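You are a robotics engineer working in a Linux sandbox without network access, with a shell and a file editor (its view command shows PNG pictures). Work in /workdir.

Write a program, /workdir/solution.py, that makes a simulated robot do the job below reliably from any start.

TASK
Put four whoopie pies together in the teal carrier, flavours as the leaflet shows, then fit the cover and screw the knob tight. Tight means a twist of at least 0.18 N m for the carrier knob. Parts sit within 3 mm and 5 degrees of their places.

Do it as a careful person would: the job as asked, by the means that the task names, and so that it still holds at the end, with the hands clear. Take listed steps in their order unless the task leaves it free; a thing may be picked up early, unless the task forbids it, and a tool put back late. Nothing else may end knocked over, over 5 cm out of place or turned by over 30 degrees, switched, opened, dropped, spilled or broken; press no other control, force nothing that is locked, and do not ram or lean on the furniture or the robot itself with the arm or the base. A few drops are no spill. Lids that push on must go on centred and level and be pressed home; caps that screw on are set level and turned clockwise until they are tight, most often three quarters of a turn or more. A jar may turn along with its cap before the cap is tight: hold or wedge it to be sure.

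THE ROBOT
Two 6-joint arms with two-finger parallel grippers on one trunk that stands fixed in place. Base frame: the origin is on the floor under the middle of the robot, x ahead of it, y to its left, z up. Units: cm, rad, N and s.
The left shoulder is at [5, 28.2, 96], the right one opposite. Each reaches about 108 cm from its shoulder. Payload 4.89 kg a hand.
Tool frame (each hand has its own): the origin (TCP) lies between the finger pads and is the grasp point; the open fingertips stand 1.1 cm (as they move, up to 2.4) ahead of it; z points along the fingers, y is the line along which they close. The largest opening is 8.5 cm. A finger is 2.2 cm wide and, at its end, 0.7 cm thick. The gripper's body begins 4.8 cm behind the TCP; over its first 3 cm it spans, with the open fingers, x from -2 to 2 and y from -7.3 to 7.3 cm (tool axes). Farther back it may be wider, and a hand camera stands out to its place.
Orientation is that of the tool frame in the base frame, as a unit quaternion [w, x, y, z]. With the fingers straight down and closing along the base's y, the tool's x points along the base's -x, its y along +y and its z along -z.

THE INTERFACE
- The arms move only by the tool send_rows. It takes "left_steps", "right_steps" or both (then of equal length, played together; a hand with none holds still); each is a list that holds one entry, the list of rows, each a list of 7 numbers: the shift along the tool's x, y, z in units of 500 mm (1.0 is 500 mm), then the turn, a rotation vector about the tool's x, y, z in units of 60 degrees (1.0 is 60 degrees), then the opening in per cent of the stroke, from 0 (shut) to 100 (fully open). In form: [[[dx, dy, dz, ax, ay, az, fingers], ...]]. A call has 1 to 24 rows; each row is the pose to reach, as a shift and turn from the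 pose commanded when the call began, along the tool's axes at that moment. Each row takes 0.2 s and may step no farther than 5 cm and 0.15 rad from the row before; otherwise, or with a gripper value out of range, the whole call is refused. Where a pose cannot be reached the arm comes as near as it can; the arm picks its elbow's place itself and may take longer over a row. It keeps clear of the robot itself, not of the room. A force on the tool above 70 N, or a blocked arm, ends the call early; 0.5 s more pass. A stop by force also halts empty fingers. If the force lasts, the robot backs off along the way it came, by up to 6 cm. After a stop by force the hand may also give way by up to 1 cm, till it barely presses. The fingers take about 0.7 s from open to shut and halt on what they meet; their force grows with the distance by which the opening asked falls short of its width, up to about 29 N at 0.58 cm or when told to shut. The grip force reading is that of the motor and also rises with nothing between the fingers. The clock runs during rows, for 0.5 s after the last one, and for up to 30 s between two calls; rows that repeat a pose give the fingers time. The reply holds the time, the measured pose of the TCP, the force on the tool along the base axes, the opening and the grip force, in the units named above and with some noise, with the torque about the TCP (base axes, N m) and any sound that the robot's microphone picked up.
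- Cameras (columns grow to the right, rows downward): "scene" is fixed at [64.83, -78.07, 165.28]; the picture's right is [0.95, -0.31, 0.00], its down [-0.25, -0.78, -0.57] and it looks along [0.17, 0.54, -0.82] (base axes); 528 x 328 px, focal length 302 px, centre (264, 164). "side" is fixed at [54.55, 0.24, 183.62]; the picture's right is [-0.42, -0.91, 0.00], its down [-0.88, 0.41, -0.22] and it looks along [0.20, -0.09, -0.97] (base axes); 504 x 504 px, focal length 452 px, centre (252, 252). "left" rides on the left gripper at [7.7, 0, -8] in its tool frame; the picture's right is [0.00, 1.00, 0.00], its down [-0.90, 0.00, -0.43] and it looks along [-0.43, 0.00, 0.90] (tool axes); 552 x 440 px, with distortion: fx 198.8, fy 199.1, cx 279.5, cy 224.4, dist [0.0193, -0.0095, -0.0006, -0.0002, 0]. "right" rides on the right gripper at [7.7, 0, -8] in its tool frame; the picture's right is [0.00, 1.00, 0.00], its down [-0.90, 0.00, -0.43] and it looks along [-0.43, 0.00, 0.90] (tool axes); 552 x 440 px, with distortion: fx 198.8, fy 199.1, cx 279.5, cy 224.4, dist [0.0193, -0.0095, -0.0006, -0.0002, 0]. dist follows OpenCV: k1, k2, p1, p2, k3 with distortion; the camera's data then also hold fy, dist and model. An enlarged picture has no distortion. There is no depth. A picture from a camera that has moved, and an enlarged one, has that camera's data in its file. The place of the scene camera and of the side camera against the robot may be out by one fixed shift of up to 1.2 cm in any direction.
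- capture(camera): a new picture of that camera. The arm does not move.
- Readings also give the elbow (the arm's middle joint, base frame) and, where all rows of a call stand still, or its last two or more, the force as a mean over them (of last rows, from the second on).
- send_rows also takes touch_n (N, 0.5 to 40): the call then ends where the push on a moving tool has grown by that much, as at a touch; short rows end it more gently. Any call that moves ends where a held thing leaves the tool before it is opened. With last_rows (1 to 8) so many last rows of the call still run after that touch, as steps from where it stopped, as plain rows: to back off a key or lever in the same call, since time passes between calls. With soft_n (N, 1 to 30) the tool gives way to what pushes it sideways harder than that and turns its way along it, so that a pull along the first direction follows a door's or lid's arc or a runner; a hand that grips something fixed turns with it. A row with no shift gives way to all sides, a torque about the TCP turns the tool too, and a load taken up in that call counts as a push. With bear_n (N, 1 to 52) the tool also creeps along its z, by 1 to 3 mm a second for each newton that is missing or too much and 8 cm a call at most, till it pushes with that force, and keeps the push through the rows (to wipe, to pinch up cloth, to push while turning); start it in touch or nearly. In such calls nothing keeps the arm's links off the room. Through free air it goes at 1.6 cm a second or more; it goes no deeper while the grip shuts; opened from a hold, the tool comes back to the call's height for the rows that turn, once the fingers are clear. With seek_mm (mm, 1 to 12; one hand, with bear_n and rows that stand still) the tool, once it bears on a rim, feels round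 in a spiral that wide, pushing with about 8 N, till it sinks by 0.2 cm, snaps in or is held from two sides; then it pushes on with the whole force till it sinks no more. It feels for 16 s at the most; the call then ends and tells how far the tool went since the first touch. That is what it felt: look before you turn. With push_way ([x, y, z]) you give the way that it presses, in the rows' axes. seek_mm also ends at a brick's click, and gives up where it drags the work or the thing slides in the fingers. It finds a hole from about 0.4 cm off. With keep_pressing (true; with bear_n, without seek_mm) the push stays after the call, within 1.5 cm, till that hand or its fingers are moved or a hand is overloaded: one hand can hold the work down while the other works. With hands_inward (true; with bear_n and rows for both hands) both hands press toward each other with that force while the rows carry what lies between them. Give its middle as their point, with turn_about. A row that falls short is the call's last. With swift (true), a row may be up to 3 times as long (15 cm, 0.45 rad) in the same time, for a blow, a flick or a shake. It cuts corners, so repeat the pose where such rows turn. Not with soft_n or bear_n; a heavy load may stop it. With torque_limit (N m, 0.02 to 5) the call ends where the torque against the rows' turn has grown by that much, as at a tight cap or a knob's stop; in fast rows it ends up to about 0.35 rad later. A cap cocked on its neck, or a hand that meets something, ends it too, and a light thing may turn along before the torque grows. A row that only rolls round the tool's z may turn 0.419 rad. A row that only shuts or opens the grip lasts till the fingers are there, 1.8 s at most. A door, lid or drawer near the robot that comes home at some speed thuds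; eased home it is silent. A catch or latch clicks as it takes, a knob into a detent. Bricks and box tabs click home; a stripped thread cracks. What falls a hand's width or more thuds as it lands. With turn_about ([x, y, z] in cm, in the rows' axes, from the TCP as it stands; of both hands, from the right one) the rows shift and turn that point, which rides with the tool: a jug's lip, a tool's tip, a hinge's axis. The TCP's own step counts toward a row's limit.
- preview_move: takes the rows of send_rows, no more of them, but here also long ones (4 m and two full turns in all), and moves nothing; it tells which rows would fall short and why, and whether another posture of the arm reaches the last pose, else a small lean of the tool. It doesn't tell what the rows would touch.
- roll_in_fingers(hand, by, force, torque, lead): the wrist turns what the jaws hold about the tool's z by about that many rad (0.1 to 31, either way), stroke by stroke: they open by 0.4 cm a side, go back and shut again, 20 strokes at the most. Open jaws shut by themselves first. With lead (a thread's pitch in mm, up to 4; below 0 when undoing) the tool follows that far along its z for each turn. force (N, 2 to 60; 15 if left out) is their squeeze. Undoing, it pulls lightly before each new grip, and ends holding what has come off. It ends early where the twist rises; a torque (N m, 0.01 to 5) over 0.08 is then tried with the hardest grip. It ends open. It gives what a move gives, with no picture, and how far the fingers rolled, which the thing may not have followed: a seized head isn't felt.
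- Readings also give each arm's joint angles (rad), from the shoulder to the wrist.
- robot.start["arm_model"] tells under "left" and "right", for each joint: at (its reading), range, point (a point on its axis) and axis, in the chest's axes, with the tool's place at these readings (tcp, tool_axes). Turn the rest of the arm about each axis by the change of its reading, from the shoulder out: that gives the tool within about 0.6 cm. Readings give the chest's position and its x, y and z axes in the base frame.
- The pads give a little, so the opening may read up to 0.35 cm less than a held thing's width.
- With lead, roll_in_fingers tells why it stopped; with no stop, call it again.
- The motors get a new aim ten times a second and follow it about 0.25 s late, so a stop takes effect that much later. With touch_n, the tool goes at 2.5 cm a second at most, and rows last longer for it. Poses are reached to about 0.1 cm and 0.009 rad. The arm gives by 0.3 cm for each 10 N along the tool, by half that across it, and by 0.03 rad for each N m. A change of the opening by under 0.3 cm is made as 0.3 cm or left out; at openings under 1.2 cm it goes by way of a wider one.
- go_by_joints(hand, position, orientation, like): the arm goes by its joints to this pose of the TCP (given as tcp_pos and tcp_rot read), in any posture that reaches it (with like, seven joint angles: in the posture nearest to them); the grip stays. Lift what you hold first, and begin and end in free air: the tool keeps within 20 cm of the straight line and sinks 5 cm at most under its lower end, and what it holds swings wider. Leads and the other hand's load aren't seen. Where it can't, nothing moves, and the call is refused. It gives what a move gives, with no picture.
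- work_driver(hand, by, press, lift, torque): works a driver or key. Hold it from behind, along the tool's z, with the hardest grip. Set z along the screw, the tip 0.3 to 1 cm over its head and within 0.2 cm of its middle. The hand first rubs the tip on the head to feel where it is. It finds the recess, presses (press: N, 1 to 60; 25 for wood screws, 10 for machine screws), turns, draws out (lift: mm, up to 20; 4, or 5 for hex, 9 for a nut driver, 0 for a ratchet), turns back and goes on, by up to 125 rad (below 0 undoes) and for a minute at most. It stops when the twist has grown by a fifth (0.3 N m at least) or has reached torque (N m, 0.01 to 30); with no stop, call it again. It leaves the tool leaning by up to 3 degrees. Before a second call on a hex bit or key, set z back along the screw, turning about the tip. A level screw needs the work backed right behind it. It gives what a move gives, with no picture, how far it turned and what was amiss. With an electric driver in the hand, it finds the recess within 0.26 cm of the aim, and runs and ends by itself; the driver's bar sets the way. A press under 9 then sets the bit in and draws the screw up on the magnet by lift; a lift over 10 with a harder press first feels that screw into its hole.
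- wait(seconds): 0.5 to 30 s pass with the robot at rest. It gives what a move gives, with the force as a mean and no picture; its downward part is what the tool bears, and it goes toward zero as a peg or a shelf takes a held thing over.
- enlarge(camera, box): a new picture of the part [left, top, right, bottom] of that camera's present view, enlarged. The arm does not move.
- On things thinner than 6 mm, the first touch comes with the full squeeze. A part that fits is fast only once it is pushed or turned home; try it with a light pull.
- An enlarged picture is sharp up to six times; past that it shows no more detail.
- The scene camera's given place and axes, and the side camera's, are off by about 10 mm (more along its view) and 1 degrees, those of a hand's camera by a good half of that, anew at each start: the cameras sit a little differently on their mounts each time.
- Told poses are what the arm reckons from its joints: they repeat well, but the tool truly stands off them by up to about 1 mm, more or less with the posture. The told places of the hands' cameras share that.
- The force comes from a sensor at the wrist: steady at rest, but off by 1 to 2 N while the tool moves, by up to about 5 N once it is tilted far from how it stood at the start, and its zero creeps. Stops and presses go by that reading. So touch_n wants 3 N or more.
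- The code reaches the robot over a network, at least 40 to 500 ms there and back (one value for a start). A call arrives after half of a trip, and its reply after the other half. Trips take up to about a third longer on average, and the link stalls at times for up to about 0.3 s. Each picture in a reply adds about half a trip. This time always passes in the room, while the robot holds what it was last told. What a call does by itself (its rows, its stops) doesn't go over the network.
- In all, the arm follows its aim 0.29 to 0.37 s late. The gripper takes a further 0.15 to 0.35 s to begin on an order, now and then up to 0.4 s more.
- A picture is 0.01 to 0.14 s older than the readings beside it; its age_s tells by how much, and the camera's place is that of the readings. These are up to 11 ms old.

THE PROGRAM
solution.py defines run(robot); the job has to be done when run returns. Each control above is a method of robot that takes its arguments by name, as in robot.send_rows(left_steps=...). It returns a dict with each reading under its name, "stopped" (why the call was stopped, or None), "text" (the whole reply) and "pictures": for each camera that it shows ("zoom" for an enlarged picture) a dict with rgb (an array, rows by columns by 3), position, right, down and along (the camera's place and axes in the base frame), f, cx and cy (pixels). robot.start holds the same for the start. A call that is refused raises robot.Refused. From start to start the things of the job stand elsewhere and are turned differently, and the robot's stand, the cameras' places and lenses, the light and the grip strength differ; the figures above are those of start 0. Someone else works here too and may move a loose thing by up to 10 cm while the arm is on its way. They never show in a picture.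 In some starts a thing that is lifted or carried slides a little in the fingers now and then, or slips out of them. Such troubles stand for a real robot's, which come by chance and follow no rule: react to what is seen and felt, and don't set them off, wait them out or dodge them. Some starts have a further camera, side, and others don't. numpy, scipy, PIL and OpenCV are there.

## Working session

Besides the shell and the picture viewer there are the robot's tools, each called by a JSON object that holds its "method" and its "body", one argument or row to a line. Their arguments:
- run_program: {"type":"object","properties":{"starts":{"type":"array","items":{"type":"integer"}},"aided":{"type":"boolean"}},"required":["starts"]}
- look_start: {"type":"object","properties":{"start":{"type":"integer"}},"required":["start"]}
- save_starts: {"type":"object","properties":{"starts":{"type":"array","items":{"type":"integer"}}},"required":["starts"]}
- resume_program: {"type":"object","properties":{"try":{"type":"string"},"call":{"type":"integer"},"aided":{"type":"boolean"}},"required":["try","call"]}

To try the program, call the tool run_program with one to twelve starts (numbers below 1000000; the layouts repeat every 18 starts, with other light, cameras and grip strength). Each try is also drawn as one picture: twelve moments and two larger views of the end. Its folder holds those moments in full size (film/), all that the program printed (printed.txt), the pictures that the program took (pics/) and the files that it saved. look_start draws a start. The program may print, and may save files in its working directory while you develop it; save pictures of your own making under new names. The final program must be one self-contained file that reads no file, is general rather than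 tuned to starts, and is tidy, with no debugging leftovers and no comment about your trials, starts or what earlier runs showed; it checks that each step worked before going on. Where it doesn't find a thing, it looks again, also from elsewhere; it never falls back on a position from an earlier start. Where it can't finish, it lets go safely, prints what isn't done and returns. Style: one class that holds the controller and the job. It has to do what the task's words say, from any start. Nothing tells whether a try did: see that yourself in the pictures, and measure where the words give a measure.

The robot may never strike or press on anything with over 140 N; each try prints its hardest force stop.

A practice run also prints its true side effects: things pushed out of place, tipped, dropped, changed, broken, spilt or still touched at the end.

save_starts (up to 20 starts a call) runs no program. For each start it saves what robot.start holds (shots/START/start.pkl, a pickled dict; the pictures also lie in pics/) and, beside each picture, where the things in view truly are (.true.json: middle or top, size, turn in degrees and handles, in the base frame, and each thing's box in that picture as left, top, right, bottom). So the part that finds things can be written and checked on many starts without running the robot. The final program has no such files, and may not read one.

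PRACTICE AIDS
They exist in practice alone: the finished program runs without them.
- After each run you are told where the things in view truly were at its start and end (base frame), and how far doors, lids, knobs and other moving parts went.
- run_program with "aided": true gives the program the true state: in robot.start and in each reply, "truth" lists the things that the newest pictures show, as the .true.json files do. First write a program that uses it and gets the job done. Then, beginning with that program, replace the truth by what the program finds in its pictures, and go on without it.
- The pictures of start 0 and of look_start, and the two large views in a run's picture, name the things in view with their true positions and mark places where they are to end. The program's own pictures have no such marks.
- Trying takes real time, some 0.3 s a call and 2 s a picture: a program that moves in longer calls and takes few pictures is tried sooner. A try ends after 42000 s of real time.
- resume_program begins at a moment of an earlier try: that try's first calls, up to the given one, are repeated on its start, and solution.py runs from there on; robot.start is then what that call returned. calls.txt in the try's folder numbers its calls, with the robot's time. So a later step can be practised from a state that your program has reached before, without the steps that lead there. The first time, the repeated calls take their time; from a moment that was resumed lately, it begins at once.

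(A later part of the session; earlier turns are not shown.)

View /workdir/v/a.png

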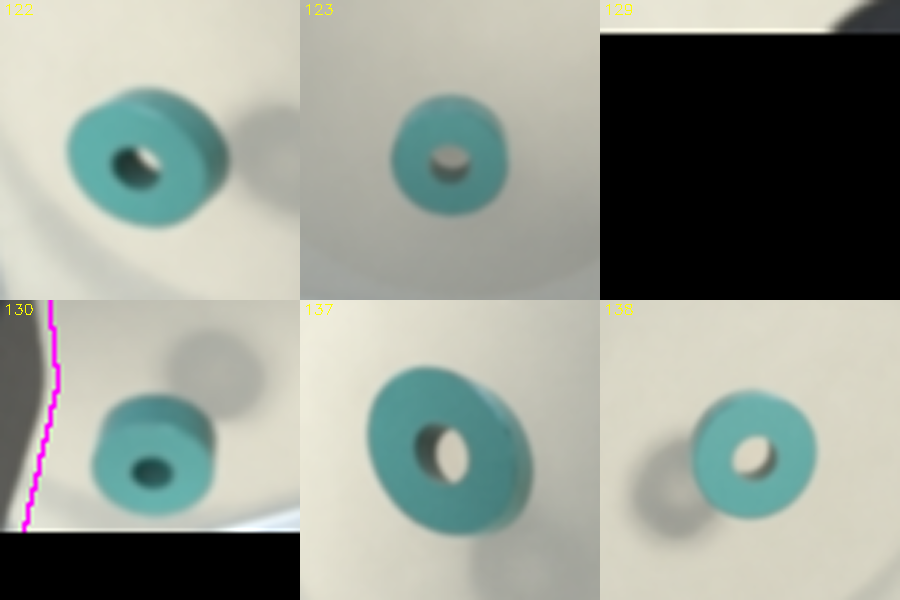

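```bash
cd /workdir; ls; wc -l sol.py dev.py; sed -n 1,420p sol.py
```

```text
acc.py
ba.py
ba2.py
cal.py
chk.py
dev.py
e0.py
e1.py
e10.py
e11.py
e12.py
e2.py
e3.py
e4.py
e5.py
e6.py
e7.py
e8.py
e9.py
ed.py
lg.py
lg.sh
lib.py
log.txt
mk.sh
mont.py
mounts.pkl
old11.py
old12.py
pics
q.py
rp.py
runs
shots
sol.py
sol_v1.py
sol_v2.py
sol_v3.py
solution.py
start0
summ.py
t1.py
t2.py
t3.py
t4.py
t5.py
t6.py
t7.py
tones.pkl
truth.py
v
vis.py
 1234 sol.py
   93 dev.py
 1327 total
"""Put four whoopie pies together in the teal carrier, fit the cover and screw the knob tight.

Every thing in this job is round, so each is found the same way: a ring filter on a top view of a
hand camera's picture proposes it, and a fit of its outline measures it. The right hand assembles;
the left hand brings it the parts that it cannot reach. Lengths are in cm, angles in degrees, and
heights count from the table top. A thing's place is the middle of its underside.
"""
from types import SimpleNamespace as Record

import cv2
import numpy as np
from scipy.optimize import least_squares
from scipy.spatial.transform import Rotation

# The leaflet's pies: bearing of the well from the post (0 is ahead, 90 left), cake, filling.
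PIES = [(-135, 'red velvet', 'white'), (45, 'vanilla', 'strawberry'),
        (-45, 'chocolate', 'mint'), (135, 'chocolate', 'white')]
LAYERS = ('bottom', 'filling', 'top')

# Colours as log(red / green), log(blue / green). Marshmallow and the knob are white.
COLOURS = {'white': (0.02, -0.04), 'strawberry': (0.4, 0.12), 'mint': (-0.29, -0.23),
           'chocolate': (0.37, -0.18), 'vanilla': (0.24, -0.59), 'red velvet': (1.08, -0.04),
           'teal': (-0.5, 0.0)}
CAKES = ('chocolate', 'vanilla', 'red velvet')
DOME = np.array([(2.55, 0.0), (2.71, 0.15), (2.71, 0.62), (2.5, 1.07), (2.0, 1.47), (1.25, 1.72)])

# outlines: profiles (radius, height) that a camera may see; waist: height of the ring that shows
# best; tips: height of the fingertips in the grip; wide, shut: openings to approach and to hold.
# Cake and cream dent easily, so they are held with only 1 to 2 N.
KINDS = {
    'bottom': Record(colours=CAKES, outlines=[DOME * (1, -1) + (0, 1.8)], radius=2.7, waist=1.4,
                     height=1.8, tips=0.9, wide=6.4, shut=5.0),
    'top': Record(colours=CAKES, outlines=[DOME], radius=2.7, waist=0.4,
                  height=1.8, tips=0.2, wide=6.4, shut=5.0),
    'filling': Record(colours=('white', 'strawberry', 'mint'),
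                      outlines=[np.array([(2.41, 0.1), (2.41, 1.2)]), np.array([(2.38, 1.22)])],
                      radius=2.45, waist=1.1, height=1.3, tips=0.25, wide=5.8, shut=4.55),
    'knob': Record(colours=('white',),
                   outlines=[np.array([(1.05, 0.0), (1.7, 1.5), (1.7, 2.7), (1.4, 3.0)]),
                             np.array([(1.65, 2.7), (1.4, 3.0)])],
                   radius=1.7, waist=2.5, height=3.0, tips=1.6, wide=4.8, shut=2.8),
    'cover': Record(colours=('teal',),
                    outlines=[np.array([(1.9, 6.3), (1.9, 7.8)]), np.array([(1.9, 7.8)])],
                    radius=1.9, waist=7.6, height=7.8, tips=6.55, wide=5.4, shut=3.0),
    'carrier': Record(colours=('teal',),
                      outlines=[np.array([(10.5, 0.0), (10.5, 0.6), (9.5, 1.4)])],
                      radius=10.5, waist=0.4, height=2.0),
}
TRAY, TRAY_RIM = 0.4, 1.1
PLATE, DECK, WELL_RIM, STUD_TOP = 0.6, 1.4, 2.0, 9.6
WELL_OFFSET, WELL_RADIUS, POST_RADIUS = 6.0, 3.0, 0.6
COVER_RADIUS, COVER_WALL = 10.0, 6.3
KNOB_LOOSE, KNOB_HOME, THREAD_PITCH_MM = 9.1, 8.4, 1.25
CLEAR = STUD_TOP + 1.0
PLACE_TOLERANCE = 0.22
WIDE_SPANS, CLOSE_SPANS = (0.6, 0.35, 0.2), (0.3, 0.2)
GLIMPSED, SURVEYED, SURE = range(3)
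TWIST, BEARING = 0.32, 15.0
TOUCH, FIRM_GRIP = 3.0, 8.0

SIDES = {'left': 1, 'right': -1}
SHOULDER = np.array([6.0, 42.0, 96.0])
WRIST_OFFSET, WRIST_LINK, WRIST_TO_TCP, MAX_STRETCH = 13.4, 10.0, 24.2, 80.3
STROKE = 8.5
UP = np.array([0.0, 0.0, 1.0])


def facing(yaw, lean=0.0):
    """Fingers down, leaning away from the camera's side, then turned about the vertical."""
    turn = Rotation.from_euler('yz', [-lean, yaw], degrees=True)
    return turn.as_matrix() @ np.diag([-1.0, 1.0, -1.0])


def heading(degrees):
    """Level unit vectors for bearings."""
    angle = np.radians(degrees)
    return np.stack([np.cos(angle), np.sin(angle), np.zeros_like(angle)], -1)


def apart(a, b):
    """Level distance between points."""
    return np.linalg.norm((np.asarray(a) - b)[..., :2], axis=-1)


def at_height(point, height):
    return np.array([point[0], point[1], height])


def fingertip(gap):
    """How far the fingertips stand ahead of the TCP at this opening."""
    return np.interp(gap, [3.2, 4.4, 5.0, 6.4, 8.5], [2.35, 2.2, 2.1, 1.79, 1.1])


def finger_points(gap, side, margin=0.0):
    """Points on one finger and its links, in the tool frame."""
    points = []
    for back in np.linspace(-margin, 7.0, 12):
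        half = np.interp(back, [3.8, 5.0], [1.1, 2.0]) + margin
        thick = np.interp(back, [0.0, 1.2, 3.8, 7.0], [0.7, 0.9, 1.9, 3.2]) + margin
        points += [(x, side * (gap / 2 + y), fingertip(gap) - back)
                   for x in (-half, 0.0, half) for y in (-margin, thick / 2, thick)]
    return np.array(points)


def hand_points(gap):
    """Points on the fingers, and on the undersides of the gripper's body and camera."""
    body = [(x, y, -4.8) for x in np.linspace(-2, 2, 5) for y in np.linspace(-7.3, 7.3, 15)]
    camera = [(x, y, -7.0) for x in np.linspace(-4, 10, 15) for y in np.linspace(-4, 4, 9)]
    return np.vstack([finger_points(gap, 1), finger_points(gap, -1), body, camera])


def project(view, points):
    local = (points - view.pos) @ view.axes
    return view.centre + view.f * local[..., :2] / np.maximum(local[..., 2:], 0.01)


def unproject(view, pixels, height):
    """Where the rays through these pixels reach that height."""
    flat = (pixels - view.centre) / view.f
    rays = np.concatenate([flat, np.ones_like(flat[..., :1])], -1) @ view.axes.T
    return view.pos + rays * np.expand_dims((height - view.pos[2]) / rays[..., 2], -1)


def outline_misses(view, edge, pos):
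    """How far each edge point lies outside the outline of a round thing at pos."""
    return apart(unproject(view, edge.pixels, pos[2] + edge.rings[:, 1]), pos) - edge.rings[:, 0]


def sample(image, pixels):
    pixels = np.clip(pixels, -9, 9999).astype(np.float32)
    return cv2.remap(image, pixels[..., 0], pixels[..., 1], cv2.INTER_LINEAR)


def colour_name(tone):
    return min(COLOURS, key=lambda name: np.linalg.norm(tone[:2] - COLOURS[name]))


def loose_part(kind, colour, pos, trust, askew=False):
    """A part that is not yet in place. Snags are spots beside it where a finger met something."""
    return Record(kind=kind, colour=colour, pos=pos, trust=trust, askew=askew, snags=[])


class WhoopiePieJob:
    """The controller of both arms and the job that they do."""

    def __init__(self, robot):
        self.robot = robot
        self.state = dict(robot.start)
        self.gap = {hand: STROKE for hand in SIDES}
        self.table = {hand: 0.0 for hand in SIDES}
        self.mount = {hand: np.zeros(6) for hand in SIDES}
        self.calibrated = set()
        self.lens = {hand: self.read_lens(hand) for hand in SIDES}
        self.paper = {}
        self.carrier = None
        self.carrier_yaw = 0.0
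        self.stacks = [[] for _ in PIES]
        self.trim = np.zeros((len(PIES), 3))
        self.built = False
        self.covered = False
        self.tight = False
        self.loose = []
        self.held = None
        self.dropped = None
        self.relay_spot = None

    # ---------------------------------------------------------------- motion

    def pose(self, hand):
        w, x, y, z = self.state[hand + '_tcp_rot']
        pos = np.array(self.state[hand + '_tcp_pos']) - self.table[hand] * UP
        return pos, Rotation.from_quat([x, y, z, w]).as_matrix()

    def shoulder(self, hand):
        return SHOULDER * (1, SIDES[hand], 1) - self.table[hand] * UP

    def reaches(self, hand, pos, rot):
        wrist = pos - WRIST_TO_TCP * rot[:, 2] - self.shoulder(hand)
        swing = (np.arctan2(wrist[1], wrist[0])
                 + SIDES[hand] * np.arcsin(min(1.0, WRIST_OFFSET / apart(wrist, 0))))
        across = np.array([-np.sin(swing), np.cos(swing), 0.0])
        link = np.cross(rot[:, 2], across)
        arm = wrist - (wrist @ across) * across - WRIST_LINK * link / np.linalg.norm(link)
        return np.linalg.norm(arm) < MAX_STRETCH

    def send(self, hand, rows, **options):
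        """Play rows of shift (cm) and turn (rad) in the tool's axes. Returns why they stopped."""
        opening = 100.0 * self.gap[hand] / STROKE
        units = np.repeat([50.0, np.pi / 3], 3)
        steps = [[*(row / units).tolist(), opening] for row in rows]
        self.state.update(self.robot.send_rows(**{hand + '_steps': [steps]}, **options))
        return self.state['stopped']

    def move(self, hand, pos, rot=None, step=4.0, **options):
        """Go straight to a pose. False if the hand was stopped, fell short or lost its load."""
        rot = self.pose(hand)[1] if rot is None else rot
        for attempt in range(12):
            here, axes = self.pose(hand)
            way = np.r_[axes.T @ (pos - here), Rotation.from_matrix(axes.T @ rot).as_rotvec()]
            shift, turn = np.linalg.norm(way[:3]), np.linalg.norm(way[3:])
            if shift < (0.12 if attempt else 0.02) and turn < 0.015:
                return True
            count = int(max(shift / step, turn / 0.14)) + 1
            rows = [way * min(1.0, k / count) for k in range(1, min(count + 2, 24) + 1)]
            stopped = self.send(hand, rows, **options)
            if stopped and 'left the tool' not in stopped:
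                return False
            if stopped and self.held and not self.keeps_load():
                return False
            if not stopped and attempt > 1 and np.linalg.norm(self.pose(hand)[0] - here) < 0.03:
                return False
        return False

    def lower(self, hand, pos, step=0.5, force=TOUCH):
        """Go down to a point, but stop at the first touch."""
        return self.move(hand, pos, step=step, touch_n=force)

    def rise(self, hand, height=CLEAR + 2.6):
        pos = self.pose(hand)[0]
        return pos[2] > height - 0.2 or self.move(hand, at_height(pos, height), step=2.0)

    def set_gap(self, hand, gap):
        """Open or shut the fingers, and wait until they have come to rest."""
        self.gap[hand] = gap
        for _ in range(6):
            stopped = self.send(hand, [np.zeros(6)] * 3)
            before = self.state[hand + '_finger_gap']
            self.state.update(self.robot.wait(seconds=0.5))
            now = self.state[hand + '_finger_gap']
            there = abs(now - gap) < 0.3 or self.state[hand + '_grip_force'] > FIRM_GRIP
            if there and not stopped and abs(now - before) < 0.1:
                return

    def squeezes(self, hand):
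        """Whether the fingers press on something. A light grip shows only in a mean of readings."""
        forces = [self.state[hand + '_grip_force']]
        while len(forces) < 5 and np.mean(forces) < 1.0:
            self.state.update(self.robot.wait(seconds=0.5))
            forces.append(self.state[hand + '_grip_force'])
        return np.mean(forces) > 0.4

    def park(self, hand):
        spot = np.array([62.0, 40.0 * SIDES[hand], 22.0])
        if apart(self.pose(hand)[0], spot) > 2.0:
            self.rise(hand)
            self.move(hand, spot, facing(0), step=4.8)

    def travel(self, hand, pos, rot):
        """Go to a pose above the work, with the other hand out of the way."""
        self.park('left' if hand == 'right' else 'right')
        return self.rise(hand, min(pos[2], CLEAR + 2.6)) and self.move(hand, pos, rot)

    def go_near(self, hand, pos, rot):
        """Travel to a viewpoint, or as near to it as the arm reaches."""
        back = at_height(self.shoulder(hand) - pos, 0.0)
        for _ in range(80):
            if self.reaches(hand, pos, rot):
                break
            pos = pos + back / np.linalg.norm(back)
        if not self.travel(hand, pos, rot):
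            raise RuntimeError(f'the {hand} hand cannot get to a viewpoint')

    # -------------------------------------------------------------- pictures

    def read_lens(self, hand):
        """The hand camera's plain picture, with its pose in the tool frame."""
        picture = self.robot.start['pictures'][hand]
        tcp, rot = self.pose(hand)
        axes = np.column_stack([picture[name] for name in ('right', 'down', 'along')])
        return Record(pos=rot.T @ (picture['position'] - tcp), axes=rot.T @ axes, f=picture['f'],
                      centre=np.array([picture['cx'], picture['cy']]),
                      size=np.array(picture['rgb'].shape[1::-1]))

    def look(self, hand, middle, half):
        """An enlarged picture of what lies within half cm of a point, and of the hand's load."""
        tcp, rot = self.pose(hand)
        lens = self.lens[hand]
        points = middle + half * heading(np.arange(0, 360, 20))
        if self.held:
            load = tcp + rot @ self.held.offset + KINDS[self.held.kind].waist * UP
            points = np.vstack([points, load + 4.0 * heading(np.arange(0, 360, 45))])
        pixels = project(lens, (points - tcp) @ rot)
        low = np.clip(pixels.min(0), 0, lens.size - 100)
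        high = np.clip(pixels.max(0), low + 100, lens.size)
        reply = self.robot.enlarge(camera=hand, box=[int(v) for v in (*low, *high)])
        picture = reply['pictures']['zoom']
        rgb = cv2.GaussianBlur(picture['rgb'].astype(np.float32), (0, 0), 0.9)
        log = np.log(rgb + 4.0)
        view = Record(
            hand=hand, middle=middle, half=half, rgb=rgb, f=picture['f'],
            tone=np.dstack([log[..., 0] - log[..., 1], log[..., 2] - log[..., 1], log.mean(2)]),
            centre=np.array([picture['cx'], picture['cy']]), told_pos=np.array(picture['position']),
            told_axes=np.column_stack([picture[name] for name in ('right', 'down', 'along')]),
            free=np.ones(rgb.shape[:2], np.float32))
        self.seat_camera(view, self.mount[hand])
        margin = 0.12 if hand in self.calibrated else 0.5
        for side in (1, -1):
            finger = finger_points(self.state[hand + '_finger_gap'], side, margin)
            self.blank(view, tcp + finger @ rot.T)
        return view

    def seat_camera(self, view, mount):
        """Correct a view's told camera pose by how the camera sits on its mount."""
        view.pos = view.told_pos + view.told_axes @ mount[:3] - self.table[view.hand] * UP
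        view.axes = view.told_axes @ Rotation.from_rotvec(mount[3:]).as_matrix()

    @staticmethod
    def blank(view, points):
        """Mark the part of a view that these points hide."""
        pixels = np.clip(project(view, points), -5000, 5000)
        cv2.fillConvexPoly(view.free, cv2.convexHull(np.int32(np.round(pixels))), 0.0)

    def blank_part(self, view, kind, pos):
        shape = KINDS[kind]
        ring = pos + (shape.radius + 0.1) * heading(np.arange(0, 360, 15))
        low = COVER_WALL if kind == 'cover' else 0.0
        self.blank(view, np.vstack([ring + low * UP, ring + shape.height * UP]))

    @staticmethod
    def top_view(view, middle, half, height, scale=6):
        """The level plane at a height as the camera saw it: points, tones, and which are seen."""
        ticks = np.arange(-half, half, 1 / scale)
        grid = np.dstack([*np.meshgrid(middle[0] + ticks, middle[1] + ticks, indexing='ij'),
                          np.full((len(ticks),) * 2, float(height))])
        pixels = project(view, grid)
        blur = max(0.5, 0.5 * view.f / (view.pos[2] - height) / scale)
        seen = cv2.erode(np.float32(sample(view.free, pixels) > 0.99), np.ones((3, 3)))
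        return grid, sample(cv2.GaussianBlur(view.tone, (0, 0), blur), pixels), seen

    def ring_scores(self, view, middle, half, height, radius, scale=6):
        """For each point of a level plane: the share of a ring around it that shows as an edge."""
        grid, tone, seen = self.top_view(view, middle, half + radius, height, scale)
        along, across = np.gradient(tone * np.float32([1, 1, 0.4]), axis=(0, 1))
        weight = seen / ((along ** 2 + across ** 2).sum(-1) + 0.015 ** 2)
        edge = ((along + 1j * across) ** 2).sum(-1) * weight
        ticks = np.arange(-int((radius + 0.6) * scale), int((radius + 0.6) * scale) + 1) / scale
        spokes = ticks[:, None] + 1j * ticks
        ring = np.exp(-0.5 * ((abs(spokes) - radius) / 0.2) ** 2)
        kernel = ring / ring.sum() * np.exp(2j * np.angle(spokes))

        def correlate(image, mask):
            return cv2.filter2D(np.float32(image), -1, np.float32(mask),
                                borderType=cv2.BORDER_CONSTANT)

        score = correlate(edge.real, kernel.real) + correlate(edge.imag, kernel.imag)
        return grid, score / np.maximum(correlate(seen, abs(kernel)), 0.5)

    def rings(self, view, middle, half, height, radius):
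        """Centres and colours of the rings of this size in a view, the clearest first."""
        grid, score = self.ring_scores(view, middle, half, height, radius)
        peaks = (score == cv2.dilate(score, np.ones((13, 13)))) & (score > 0.38)
        found = []
        for centre in grid[peaks][np.argsort(-score[peaks])][:30]:
            inside = centre + max(0.7 * radius, radius - 1.0) * heading(np.arange(0, 360, 10))
            pixels = project(view, inside[None])
            tones = sample(view.tone, pixels)[sample(view.free, pixels) > 0.99]
            if len(tones) > 8:
                found.append((centre, colour_name(np.median(tones, 0))))
        return found

    @staticmethod
    def edges(view, profile, pos, span):
        """Edge points within span cm of the outline that a round thing at pos would show."""
        count = 192 if profile[0, 0] > 5 else 96
        ways = heading(np.arange(count) * 360 / count)
        outward = (ways @ (pos - view.pos))[:, None] + profile[:, 0]
        rings = profile[(outward / (view.pos[2] - pos[2] - profile[:, 1])).argmax(1)]
        outline = pos + ways * rings[:, :1] + UP * rings[:, 1:]
        step = 0.5 * np.linalg.norm(outline - view.pos, axis=1).mean() / view.f
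        reach = max(int(span / step), 3) + 4
        offsets = np.arange(-reach, reach + 1) * step
        pixels = project(view, outline[:, None] + offsets[:, None] * ways[:, None])
        seen = (sample(view.free, pixels) > 0.99).all(1)
        if seen.sum() < count / 8:
            return None
        # The first change of hue tells the edge from a shadow's. It is then placed exactly by
        # the part of the colour that the background, however lit, cannot give.
        tone, rgb = sample(view.tone, pixels), sample(view.rgb, pixels)
        inside = np.median(tone[seen, 0], 0)
        other = np.maximum.accumulate(np.linalg.norm(tone[..., :2] - inside[:2], axis=-1), axis=1)
        other = np.minimum(other, 0.2 + 0.45 * np.linalg.norm(inside[:2]))
        change = other[:, 6:] - other[:, :-6] + 0.2 * abs(tone[:, 6:, 2] - tone[:, :-6, 2])
        rough, rows = change.argmax(1), np.arange(count)
        behind = rgb[rows, np.minimum(rough + 9, len(offsets) - 1)] + 1.0
        behind /= np.linalg.norm(behind, axis=1, keepdims=True)
        slope = rgb[:, 6:] - rgb[:, :-6]
        slope -= 0.88 * (slope @ behind[:, :, None]) * behind[:, None]
        slope = np.linalg.norm(slope, axis=-1)
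        near = abs(np.arange(slope.shape[1]) - rough[:, None]) <= 3
        best = (slope * near)[:, 1:-1].argmax(1) + 1
        before, peak, after = (slope[rows, best + k] for k in (-1, 0, 1))
        shift = (after - before) / np.maximum(4 * peak - 2 * (before + after), 1e-3)
        offset = offsets[best + 3] + step * (np.clip(shift, -0.5, 0.5) + 0.8)
        good = seen & (change.max(1) > 0.015) & (rough > 0) & (rough < change.shape[1] - 1)
        if good.sum() < count / 8:
            return None
        return Record(pixels=project(view, (outline + offset[:, None] * ways)[good]),
                      rings=rings[good], seen=seen.sum(), share=seen.mean(),
                      colour=colour_name(inside))

    def trace(self, view, kind, guess, fixed=False, spans=WIDE_SPANS):
        """Fit a thing's outline near a guess, at the guess's height if fixed. None if it is not there."""
        free = 2 if fixed else 3
        fits = []
        for profile in KINDS[kind].outlines:
            pos = np.array(guess, float)
            for span in spans:
                found = self.edges(view, profile, pos, span)
                if found is None:
                    break

                def misses(values):
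                    return outline_misses(view, found, np.r_[values, guess[free:]])

                pos[:free] = least_squares(misses, pos[:free], loss='cauchy', f_scale=span / 5).x
                if np.linalg.norm(pos - guess) > 5.0:
                    break
            else:
                quality = (abs(misses(pos[:free])) < 0.1).sum() / found.seen
                fits.append(Record(kind=kind, colour=found.colour, pos=pos, quality=quality,
```

```bash
cd /workdir; sed -n 420,830p sol.py
```

```text
                fits.append(Record(kind=kind, colour=found.colour, pos=pos, quality=quality,
                                   share=found.share, edge=found, view=view))
        fits = [fit for fit in fits if fit.quality > 0.5]
        return next((fit for fit in fits if all(fit.quality > other.quality - 0.08 for other in fits)), None)

    def paper_map(self, view, middle, half):
        """Points of the tray's floor, which of them are seen, and which show bare baking paper."""
        grid, tone, seen = self.top_view(view, middle, half, TRAY, 4)
        warmer = cv2.medianBlur(tone[..., 0] - tone[..., 1], 5) - self.paper[view.hand]
        return grid, seen > 0.5, (warmer > -0.06) & (warmer < 0.1) & (seen > 0.5)

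    # -------------------------------------------------------- finding things

    def on_carrier(self, pos):
        return self.carrier is not None and apart(pos, self.carrier) < 10.0

    def support(self, kind, pos):
        """The height of the surface that a thing seen at pos most likely rests on."""
        if kind == 'carrier':
            return 0.0
        if not self.on_carrier(pos):
            return TRAY if pos[2] > 0.12 or kind == 'knob' else 0.0
        if kind == 'cover':
            return PLATE
        levels = [DECK] + [PLATE + COVER_WALL] * self.covered
        for well, stack in enumerate(self.stacks):
            if apart(pos, self.well(well)) < 3.0:
                levels += [layer.level + KINDS[layer.kind].height for layer in stack]
        return min(levels, key=lambda level: abs(level - pos[2]))

    def misfit(self, fit):
        """How far a sighted thing seems to float over, or sink into, what it rests on."""
        return abs(fit.pos[2] - self.support(fit.kind, fit.pos))

    def scan(self, view, kinds=tuple(KINDS)):
        """All things of these kinds that a view shows."""
        searches = [(('carrier',), 0.4, 10.5), (LAYERS, 1.5, 2.55), (LAYERS, 4.0, 2.55),
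                    (('knob',), 2.9, 1.7), (('cover',), 8.2, 1.9)]
        slack = 1.5 if view.hand in self.calibrated else 3.0
        found = []
        for group, height, radius in searches:
            group = [kind for kind in group if kind in kinds]
            for centre, colour in self.rings(view, view.middle, view.half, height, radius) if group else []:
                fits = [self.trace(view, kind, centre - KINDS[kind].waist * UP)
                        for kind in group if colour in KINDS[kind].colours]
                fits = [fit for fit in fits if fit and fit.colour == colour and fit.share > 0.4
                        and fit.quality > (0.55 if fit.kind == 'carrier' else 0.72)]
                fit = min(fits, key=self.misfit, default=None)
                if fit and self.misfit(fit) < slack and not any(self.same(fit, old) for old in found):
                    found.append(fit)
        return found

    @staticmethod
    def same(a, b, within=1.8):
        alike = a.kind == b.kind or {a.kind, b.kind} == {'bottom', 'top'}
        return alike and a.colour == b.colour and apart(a.pos, b.pos) < within

    def group(self, views, kinds=tuple(KINDS), within=1.8):
        """Sightings of the things that two or more views agree on, the nearest sighting first."""
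        sightings = [fit for view in views for fit in self.scan(view, kinds)]
        groups = []
        for fit in sorted(sightings, key=lambda fit: np.linalg.norm(fit.pos - fit.view.pos)):
            match = next((group for group in groups if self.same(fit, group[0], within)), None)
            if match:
                match.append(fit)
            else:
                groups.append([fit])
        return [group for group in groups if len(group) > 1]

    def merge(self, fits):
        """One sighting out of several: it lies where their rays meet, which tells bottom from top."""
        first, options = fits[0], []
        for kind in ('bottom', 'top') if first.colour in CAKES else (first.kind,):
            waist = KINDS[kind].waist * UP
            weights, targets = [], []
            for fit in fits:
                point = fit.pos + KINDS[fit.kind].waist * UP
                refit = self.trace(fit.view, kind, point - waist) if kind != fit.kind else None
                point = refit.pos + waist if refit else point
                distance = np.linalg.norm(point - fit.view.pos)
                ray = (point - fit.view.pos) / distance
                trust = KINDS[kind].radius / distance
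                weights.append((np.eye(3) - (1 - trust) * np.outer(ray, ray)) / distance)
                targets.append(weights[-1] @ point)
            point = np.linalg.lstsq(np.vstack(weights), np.concatenate(targets), rcond=None)[0]
            options.append(Record(kind=kind, colour=first.colour, pos=point - waist, view=first.view))
        return min(options, key=self.misfit)

    def is_fitted(self, fit):
        """Whether a sighting shows the carrier or something that is already in place in it."""
        if fit.kind == 'cover':
            return apart(fit.pos, self.carrier) < 19.0 and (self.covered or not self.built)
        if fit.kind == 'knob':
            return self.on_carrier(fit.pos) and not self.covered
        return fit.kind == 'carrier' or self.built and self.on_carrier(fit.pos) or any(
            layer.colour == fit.colour and apart(fit.pos, self.well(index)) < 1.2
            and (layer is stack[-1] or fit.pos[2] < layer.level + 1.5)
            for index, stack in enumerate(self.stacks) for layer in stack)

    def remember(self, fit, trust):
        """Note a loose part, in place of whatever was thought to lie there."""
        if self.is_fitted(fit):
            return None
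        pos, waist = fit.pos, KINDS[fit.kind].waist * UP
        if not self.on_carrier(pos) or self.misfit(fit) < 0.35:
            level = self.support(fit.kind, pos)
            pos = unproject(fit.view, project(fit.view, pos + waist), level + waist[2]) - waist
        part = next((old for old in self.loose if self.same(old, fit)), None)
        if part is None:
            part = loose_part(fit.kind, fit.colour, pos, trust)
            self.loose = [old for old in self.loose if old.askew or apart(old.pos, pos) > 3.0] + [part]
        elif trust >= part.trust and not part.askew:
            part.kind, part.pos, part.trust = fit.kind, pos, trust
        return part

    def forget(self, part):
        self.loose = [other for other in self.loose if other is not part]

    def overview(self, hand, attempt=0):
        """Three pictures of a hand's side of the table, each attempt from other places."""
        ahead, shift, height, yaw = ((76, 0, 29, 0), (68, -9, 24, -25), (86, 6, 25, 25))[attempt % 3]
        views = []
        for aside in sorted((8, 26, 44), key=lambda y: abs(y - abs(self.pose(hand)[0][1]))):
            spot = np.array([ahead, (aside + shift) * SIDES[hand], height], float)
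            self.go_near(hand, spot, facing(yaw))
            views.append(self.look(hand, at_height(self.pose(hand)[0], 1.5), 26.0))
            views[-1].half = 38.0
        return views

    def survey(self, attempt, kind, colour):
        """Look the table over for loose parts, and harder for one of this kind and colour."""
        self.inspect()
        views = []
        for hand in ('right', 'left'):
            views += self.overview(hand, attempt)
            for fit in map(self.merge, self.group(views[-3:])):
                if fit.kind not in LAYERS or self.misfit(fit) < 0.8:
                    self.remember(fit, SURVEYED)
        if kind in LAYERS:
            self.find_askew(views, kind, colour)

    def vote(self, views, near, radius):
        """The ring of this size near a point that two views agree on best, and its score."""
        grids, scores = [], []
        for height in np.arange(0.6, 7.0, 0.3):
            maps = [self.ring_scores(view, near, 3.0, height, radius) for view in views]
            grids.append(maps[0][0])
            scores.append(np.sort([score for _, score in maps], 0)[-2:].mean(0))
        scores = np.where(apart(grids, near) < 3.0, scores, 0.0)
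        return np.reshape(grids, (-1, 3))[scores.argmax()], scores.max()

    def find_askew(self, views, kind, colour):
        """Note a part that leans or lies on something else, and so fits no outline well."""
        shape = KINDS[kind]
        found = []
        for view in views:
            for centre, seen in self.rings(view, view.middle, view.half, 2.0, shape.radius):
                if seen == colour and all(apart(centre, fit.pos) > 2.0 for fit in found):
                    centre, score = self.vote(views, centre, shape.radius)
                    found.append(Record(kind=kind, colour=colour, pos=centre - shape.waist * UP, score=score))
        found = [fit for fit in found if fit.score > 0.6 and not self.is_fitted(fit) and not any(
            part.colour == colour and apart(part.pos, fit.pos) < 2.5 for part in self.loose)]
        if found:
            pos = max(found, key=lambda fit: fit.score).pos
            self.loose.append(loose_part(kind, colour, pos, SURE, askew=True))

    def find_table(self):
        """Find the table's height roughly, as the one at which the carrier has its true size."""
        for attempt in range(3):
            self.table = dict.fromkeys(SIDES, max(self.state['right_tcp_pos'][2], 103.0) - 29.0)
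            views = self.overview('right', attempt)
            fits = [self.trace(view, 'carrier', centre) for view in views
                    for height in np.arange(-15.0, 15.0, 1.5)
                    for centre, colour in self.rings(view, view.middle, 30.0, height, 10.5)[:1]
                    if colour == 'teal']
            heights = [fit.pos[2] for fit in fits if fit and fit.quality > 0.7 and fit.share > 0.5]
            if heights:
                self.table = dict.fromkeys(SIDES, self.table['right'] + np.median(heights))
                return views
        raise RuntimeError('the carrier is nowhere to be seen')

    def calibrate(self, hand, marks, views=None):
        """Measure how a hand's camera sits on its mount, from still things seen in many poses."""
        for attempt in range(3):
            views = views if views and not attempt else self.overview(hand, attempt)
            for view in views:
                self.seat_camera(view, self.mount[hand])
            groups = self.group(views, marks)
            if not groups:
                continue
            middle = at_height(np.median([group[0].pos for group in groups], 0), 1.0)
            for yaw, lean, height in ((75, 0, 15), (40, 20, 16), (0, -18, 16), (0, 0, 27), (0, 0, 14),
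                                      (-40, 20, 16), (-75, 0, 15)):
                rot = facing(yaw, lean)
                self.go_near(hand, at_height(middle - 14.0 * rot[:, 2], height), rot)
                views.append(self.look(hand, middle, 14.0))
            if self.adjust(hand, views, marks, 3.5) < 0.5 and self.adjust(hand, views, marks, 0.8) < 0.08:
                self.calibrated.add(hand)
                return views
        raise RuntimeError(f'the {hand} camera could not be calibrated')

    def adjust(self, hand, views, marks, within):
        """Fit the camera's mount and the table's height. Returns how far the views still differ."""
        groups = [group for group in self.group(views, marks, within) if len(group) > 3]
        if not groups:
            return np.inf
        waists = np.array([KINDS[group[0].kind].waist for group in groups])
        values = np.r_[self.mount[hand], np.ravel([group[0].pos for group in groups] + waists[:, None] * UP)]

        def misses(values):
            for view in views:
                self.seat_camera(view, values[:6])
            rows = [outline_misses(fit.view, fit.edge, point - KINDS[fit.kind].waist * UP)
                    for group, point in zip(groups, values[6:].reshape(-1, 3)) for fit in group]
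            return np.concatenate(rows + [values[:3] * 0.05, values[3:6] * 3.0])

        values = least_squares(misses, values, loss='soft_l1', f_scale=within / 50, x_scale='jac').x
        errors = abs(misses(values))
        heights = values[8::3]
        if marks == ('carrier',):
            self.table = dict.fromkeys(SIDES, self.table[hand] + np.median(heights - waists))
        else:
            either = heights[:, None] - TRAY - [KINDS[kind].waist for kind in marks]
            self.table[hand] += np.median([min(row, key=abs) for row in either])
        self.mount[hand] = values[:6]
        for view in views:
            self.seat_camera(view, self.mount[hand])
        return np.percentile(errors, 75)

    def get_bearings(self):
        """Calibrate both hand cameras, and find the carrier, its wells and the parts."""
        for hand, marks in (('right', ('carrier',)), ('left', ('bottom', 'top'))):
            views = self.calibrate(hand, marks, self.find_table() if hand == 'right' else None)
            groups = self.group(views)
            if hand == 'right':
                fits = next(group for group in groups if group[0].kind == 'carrier')
                self.carrier = at_height(fits[0].pos, 0.0)
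                self.find_wells(fits, 45.0)
            tints = []
            for group in groups:
                self.remember(self.merge(group), SURVEYED)
                if group[0].kind in LAYERS:
                    around = at_height(group[0].pos, TRAY) + 3.9 * heading(np.arange(0, 360, 10))
                    tone = sample(group[0].view.tone, project(group[0].view, around[None]))[0]
                    tints.append(np.median(tone[:, 0] - tone[:, 1]))
            if not tints:
                raise RuntimeError(f'the {hand} hand sees no parts')
            self.paper[hand] = np.median(tints)

    # ----------------------------------------------------------- the carrier

    def well(self, index):
        return self.carrier + WELL_OFFSET * heading(self.carrier_yaw + PIES[index][0])

    def next_seat(self, index):
        """Where the next layer of a pie belongs: between the well's middle and the layer below."""
        stack = self.stacks[index]
        if not stack:
            return self.well(index) + DECK * UP
        below = stack[-1]
        return self.well(index) + below.offset / 2 + (below.level + KINDS[below.kind].height) * UP

    def find_wells(self, fits, within):
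        """Measure how the carrier is turned, from its wells or from what stands in them."""
        yaws = self.carrier_yaw + np.arange(-within, within, 0.2)
        total = np.zeros(len(yaws))
        for fit in fits:
            for (bearing, _, _), stack in zip(PIES, self.stacks):
                height, radius, offset = WELL_RIM - 0.2, WELL_RADIUS, np.zeros(3)
                if stack:
                    shape = KINDS[stack[-1].kind]
                    height, radius, offset = stack[-1].level + shape.waist, shape.radius, stack[-1].offset
                grid, score = self.ring_scores(fit.view, fit.pos, 7.0, fit.pos[2] + height, radius, 10)
                spots = fit.pos + offset + WELL_OFFSET * heading(yaws + bearing)
                total += sample(score, (spots - grid[0, 0])[None, :, 1::-1] * 10)[0]
        weights = np.maximum(total - 0.9 * total.max(), 0) * (abs(yaws - yaws[total.argmax()]) < 5)
        if total.max() < 0.6 * len(fits):
            raise RuntimeError("the carrier's wells cannot be made out")
        self.carrier_yaw = np.average(yaws, weights=weights)

    def trace_rim(self, view, guess, close):
        """Fit the carrier's rim near a guess. A close fit is not led astray by the cover's wall."""
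        guess = at_height(guess, 0.0)
        bare = Record(**{**vars(view), 'free': view.free.copy()})
        for index, stack in enumerate(self.stacks):
            for layer in stack:
                self.blank_part(bare, layer.kind, self.well(index) - self.carrier + guess + layer.level * UP)
        first = self.trace(bare, 'carrier', guess, fixed=close, spans=CLOSE_SPANS if close else WIDE_SPANS)
        if first is None or first.quality < (0.65 if close else 0.6) or abs(first.pos[2]) > 0.6:
            return None
        # A short arc does not tell the rim's height.
        fit = self.trace(bare, 'carrier', at_height(first.pos, 0.0), first.share < 0.5, CLOSE_SPANS)
        fit = fit if fit and abs(fit.pos[2]) < 0.3 else first
        fit.view = view
        return fit

    def sight_carrier(self, view):
        """The carrier's rim in a view: where it was, or else wherever it is now."""
        fit = self.trace_rim(view, self.carrier, True) or self.trace_rim(view, self.carrier, False)
        for centre, _ in [] if fit else self.rings(view, self.carrier, 14.0, 0.4, 10.5)[:3]:
            fit = fit or self.trace_rim(view, centre, True) or self.trace_rim(view, centre, False)
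        return fit

    def track_carrier(self, view):
        """Refresh the carrier's place from a view. None if it has been moved or does not show."""
        fit = self.sight_carrier(view)
        if fit is None or apart(fit.pos, self.carrier) > 0.4:
            return None
        self.carrier = at_height(fit.pos, 0.0)
        return fit

    def view_carrier(self, yaw=0.0, height=20.0):
        """A picture of the whole carrier from above, with the load blanked."""
        lean = self.held.lean if self.held else 0.0
        if self.held:
            height = max(height, CLEAR + 1.0 + np.linalg.norm(self.held.offset))
        self.go_near('right', at_height(self.carrier + 2.0 * heading(yaw), height), facing(yaw, lean))
        view = self.look('right', self.carrier + DECK * UP, 16.0)
        if self.held:
            self.blank_part(view, self.held.kind, self.load_pos())
        return view

    def refind_carrier(self):
        """Measure the carrier's place and turn afresh, from several sides."""
        fits = []
        for yaw, height in ((0, 22), (50, 18), (-50, 18), (0, 30), (25, 20), (-25, 20)):
            fit = self.sight_carrier(self.view_carrier(yaw, height))
            if fit:
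                self.carrier = at_height(fit.pos, 0.0)
                fits = [old for old in fits if apart(old.pos, fit.pos) < 0.4] + [fit]
            if len(fits) == 3:
                return None if self.built else self.find_wells(fits, 35.0)
        raise RuntimeError('the carrier cannot be found again')

    def measure_layer(self, view, rim, index):
        """How far a pie's upper layer sits off its well's middle. None if it does not lie there."""
        layer = self.stacks[index][-1]
        seat = self.well(index) + (rim.pos[2] + layer.level) * UP
        fit = self.trace(view, layer.kind, seat, fixed=True)
        if fit and fit.colour == layer.colour and fit.quality > 0.7:
            return at_height(fit.pos - seat, 0.0)
        return None

    def sits_right(self, index, tolerance):
        """Whether a pie's upper layer is centred on its well and on the layer below."""
        *below, layer = self.stacks[index]
        return all(apart(layer.offset, offset) < tolerance
                   for offset in [0.0] + [other.offset for other in below[-1:]])

    def inspect(self, indices=range(len(PIES)), view=None):
        """Check the upper layer of these pies from up to four sides. False if one is not right."""
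        doubtful = {index: [] for index in indices if self.stacks[index] and not self.covered}
        views = []
        for yaw in (0, 60, -60, 30):
            views.append(self.view_carrier(yaw) if views or not view else view)
            rim = self.track_carrier(views[-1])
            if rim is None:
                self.refind_carrier()
            for index, offsets in list(doubtful.items()) if rim else []:
                offset = self.measure_layer(views[-1], rim, index)
                if offset is not None:
                    offsets.append(offset)
                    self.stacks[index][-1].offset = np.mean(offsets, 0)
                    if self.sits_right(index, PLACE_TOLERANCE * (1.0 if len(offsets) > 1 else 0.75)):
                        del doubtful[index]
            if not doubtful:
                return True
        for group in self.group(views, LAYERS):
            self.remember(self.merge(group), SURVEYED)
        for index in doubtful:
            self.strike_layer(index)
        return False

    def strike_layer(self, index):
        """Count a pie's upper layer as loose again, unless it is merely hidden by a stray part."""
        layer = self.stacks[index][-1]
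        pos = self.well(index) + layer.offset + layer.level * UP
        strays = [part for part in self.loose if apart(part.pos, pos) < 5.0]
        if any(part.colour != layer.colour and part.pos[2] > layer.level + 0.6 for part in strays):
            return
        self.stacks[index].pop()
        if not any(part.colour == layer.colour for part in strays):
            self.loose.append(loose_part(layer.kind, layer.colour, pos, GLIMPSED))

    # ------------------------------------------------------ picking, placing

    def obstacles(self, pos, part=None):
        """Rows of x, y, radius and top height for all that a hand has to keep off at pos."""
        rows = [(*self.carrier[:2], POST_RADIUS, STUD_TOP)]
        if apart(pos, self.carrier) > KINDS['carrier'].radius:
            rows.append((*self.carrier[:2], KINDS['carrier'].radius, WELL_RIM))
        if self.covered:
            rows.append((*self.carrier[:2], COVER_RADIUS, PLATE + COVER_WALL))
        rows += [(*self.well(index)[:2], 2.8, self.next_seat(index)[2])
                 for index, stack in enumerate(self.stacks)
                 if stack and apart(pos, self.well(index)) > 1.0]
        for other in self.loose:
            shape = KINDS[other.kind]
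            if other is part:
                rows += part.snags
                continue
            rows.append((*other.pos[:2], shape.radius, other.pos[2] + shape.height))
            if other.kind == 'cover':
                rows.append((*other.pos[:2], COVER_RADIUS, other.pos[2] + COVER_WALL))
        return np.array(rows)

    @staticmethod
    def grip_point(kind, pos, rot):
        """The TCP's place for holding a part that stands at pos."""
        shape = KINDS[kind]
        corner = max(0.0, 1.1 * abs(rot[2, 0]) - 0.1)
```

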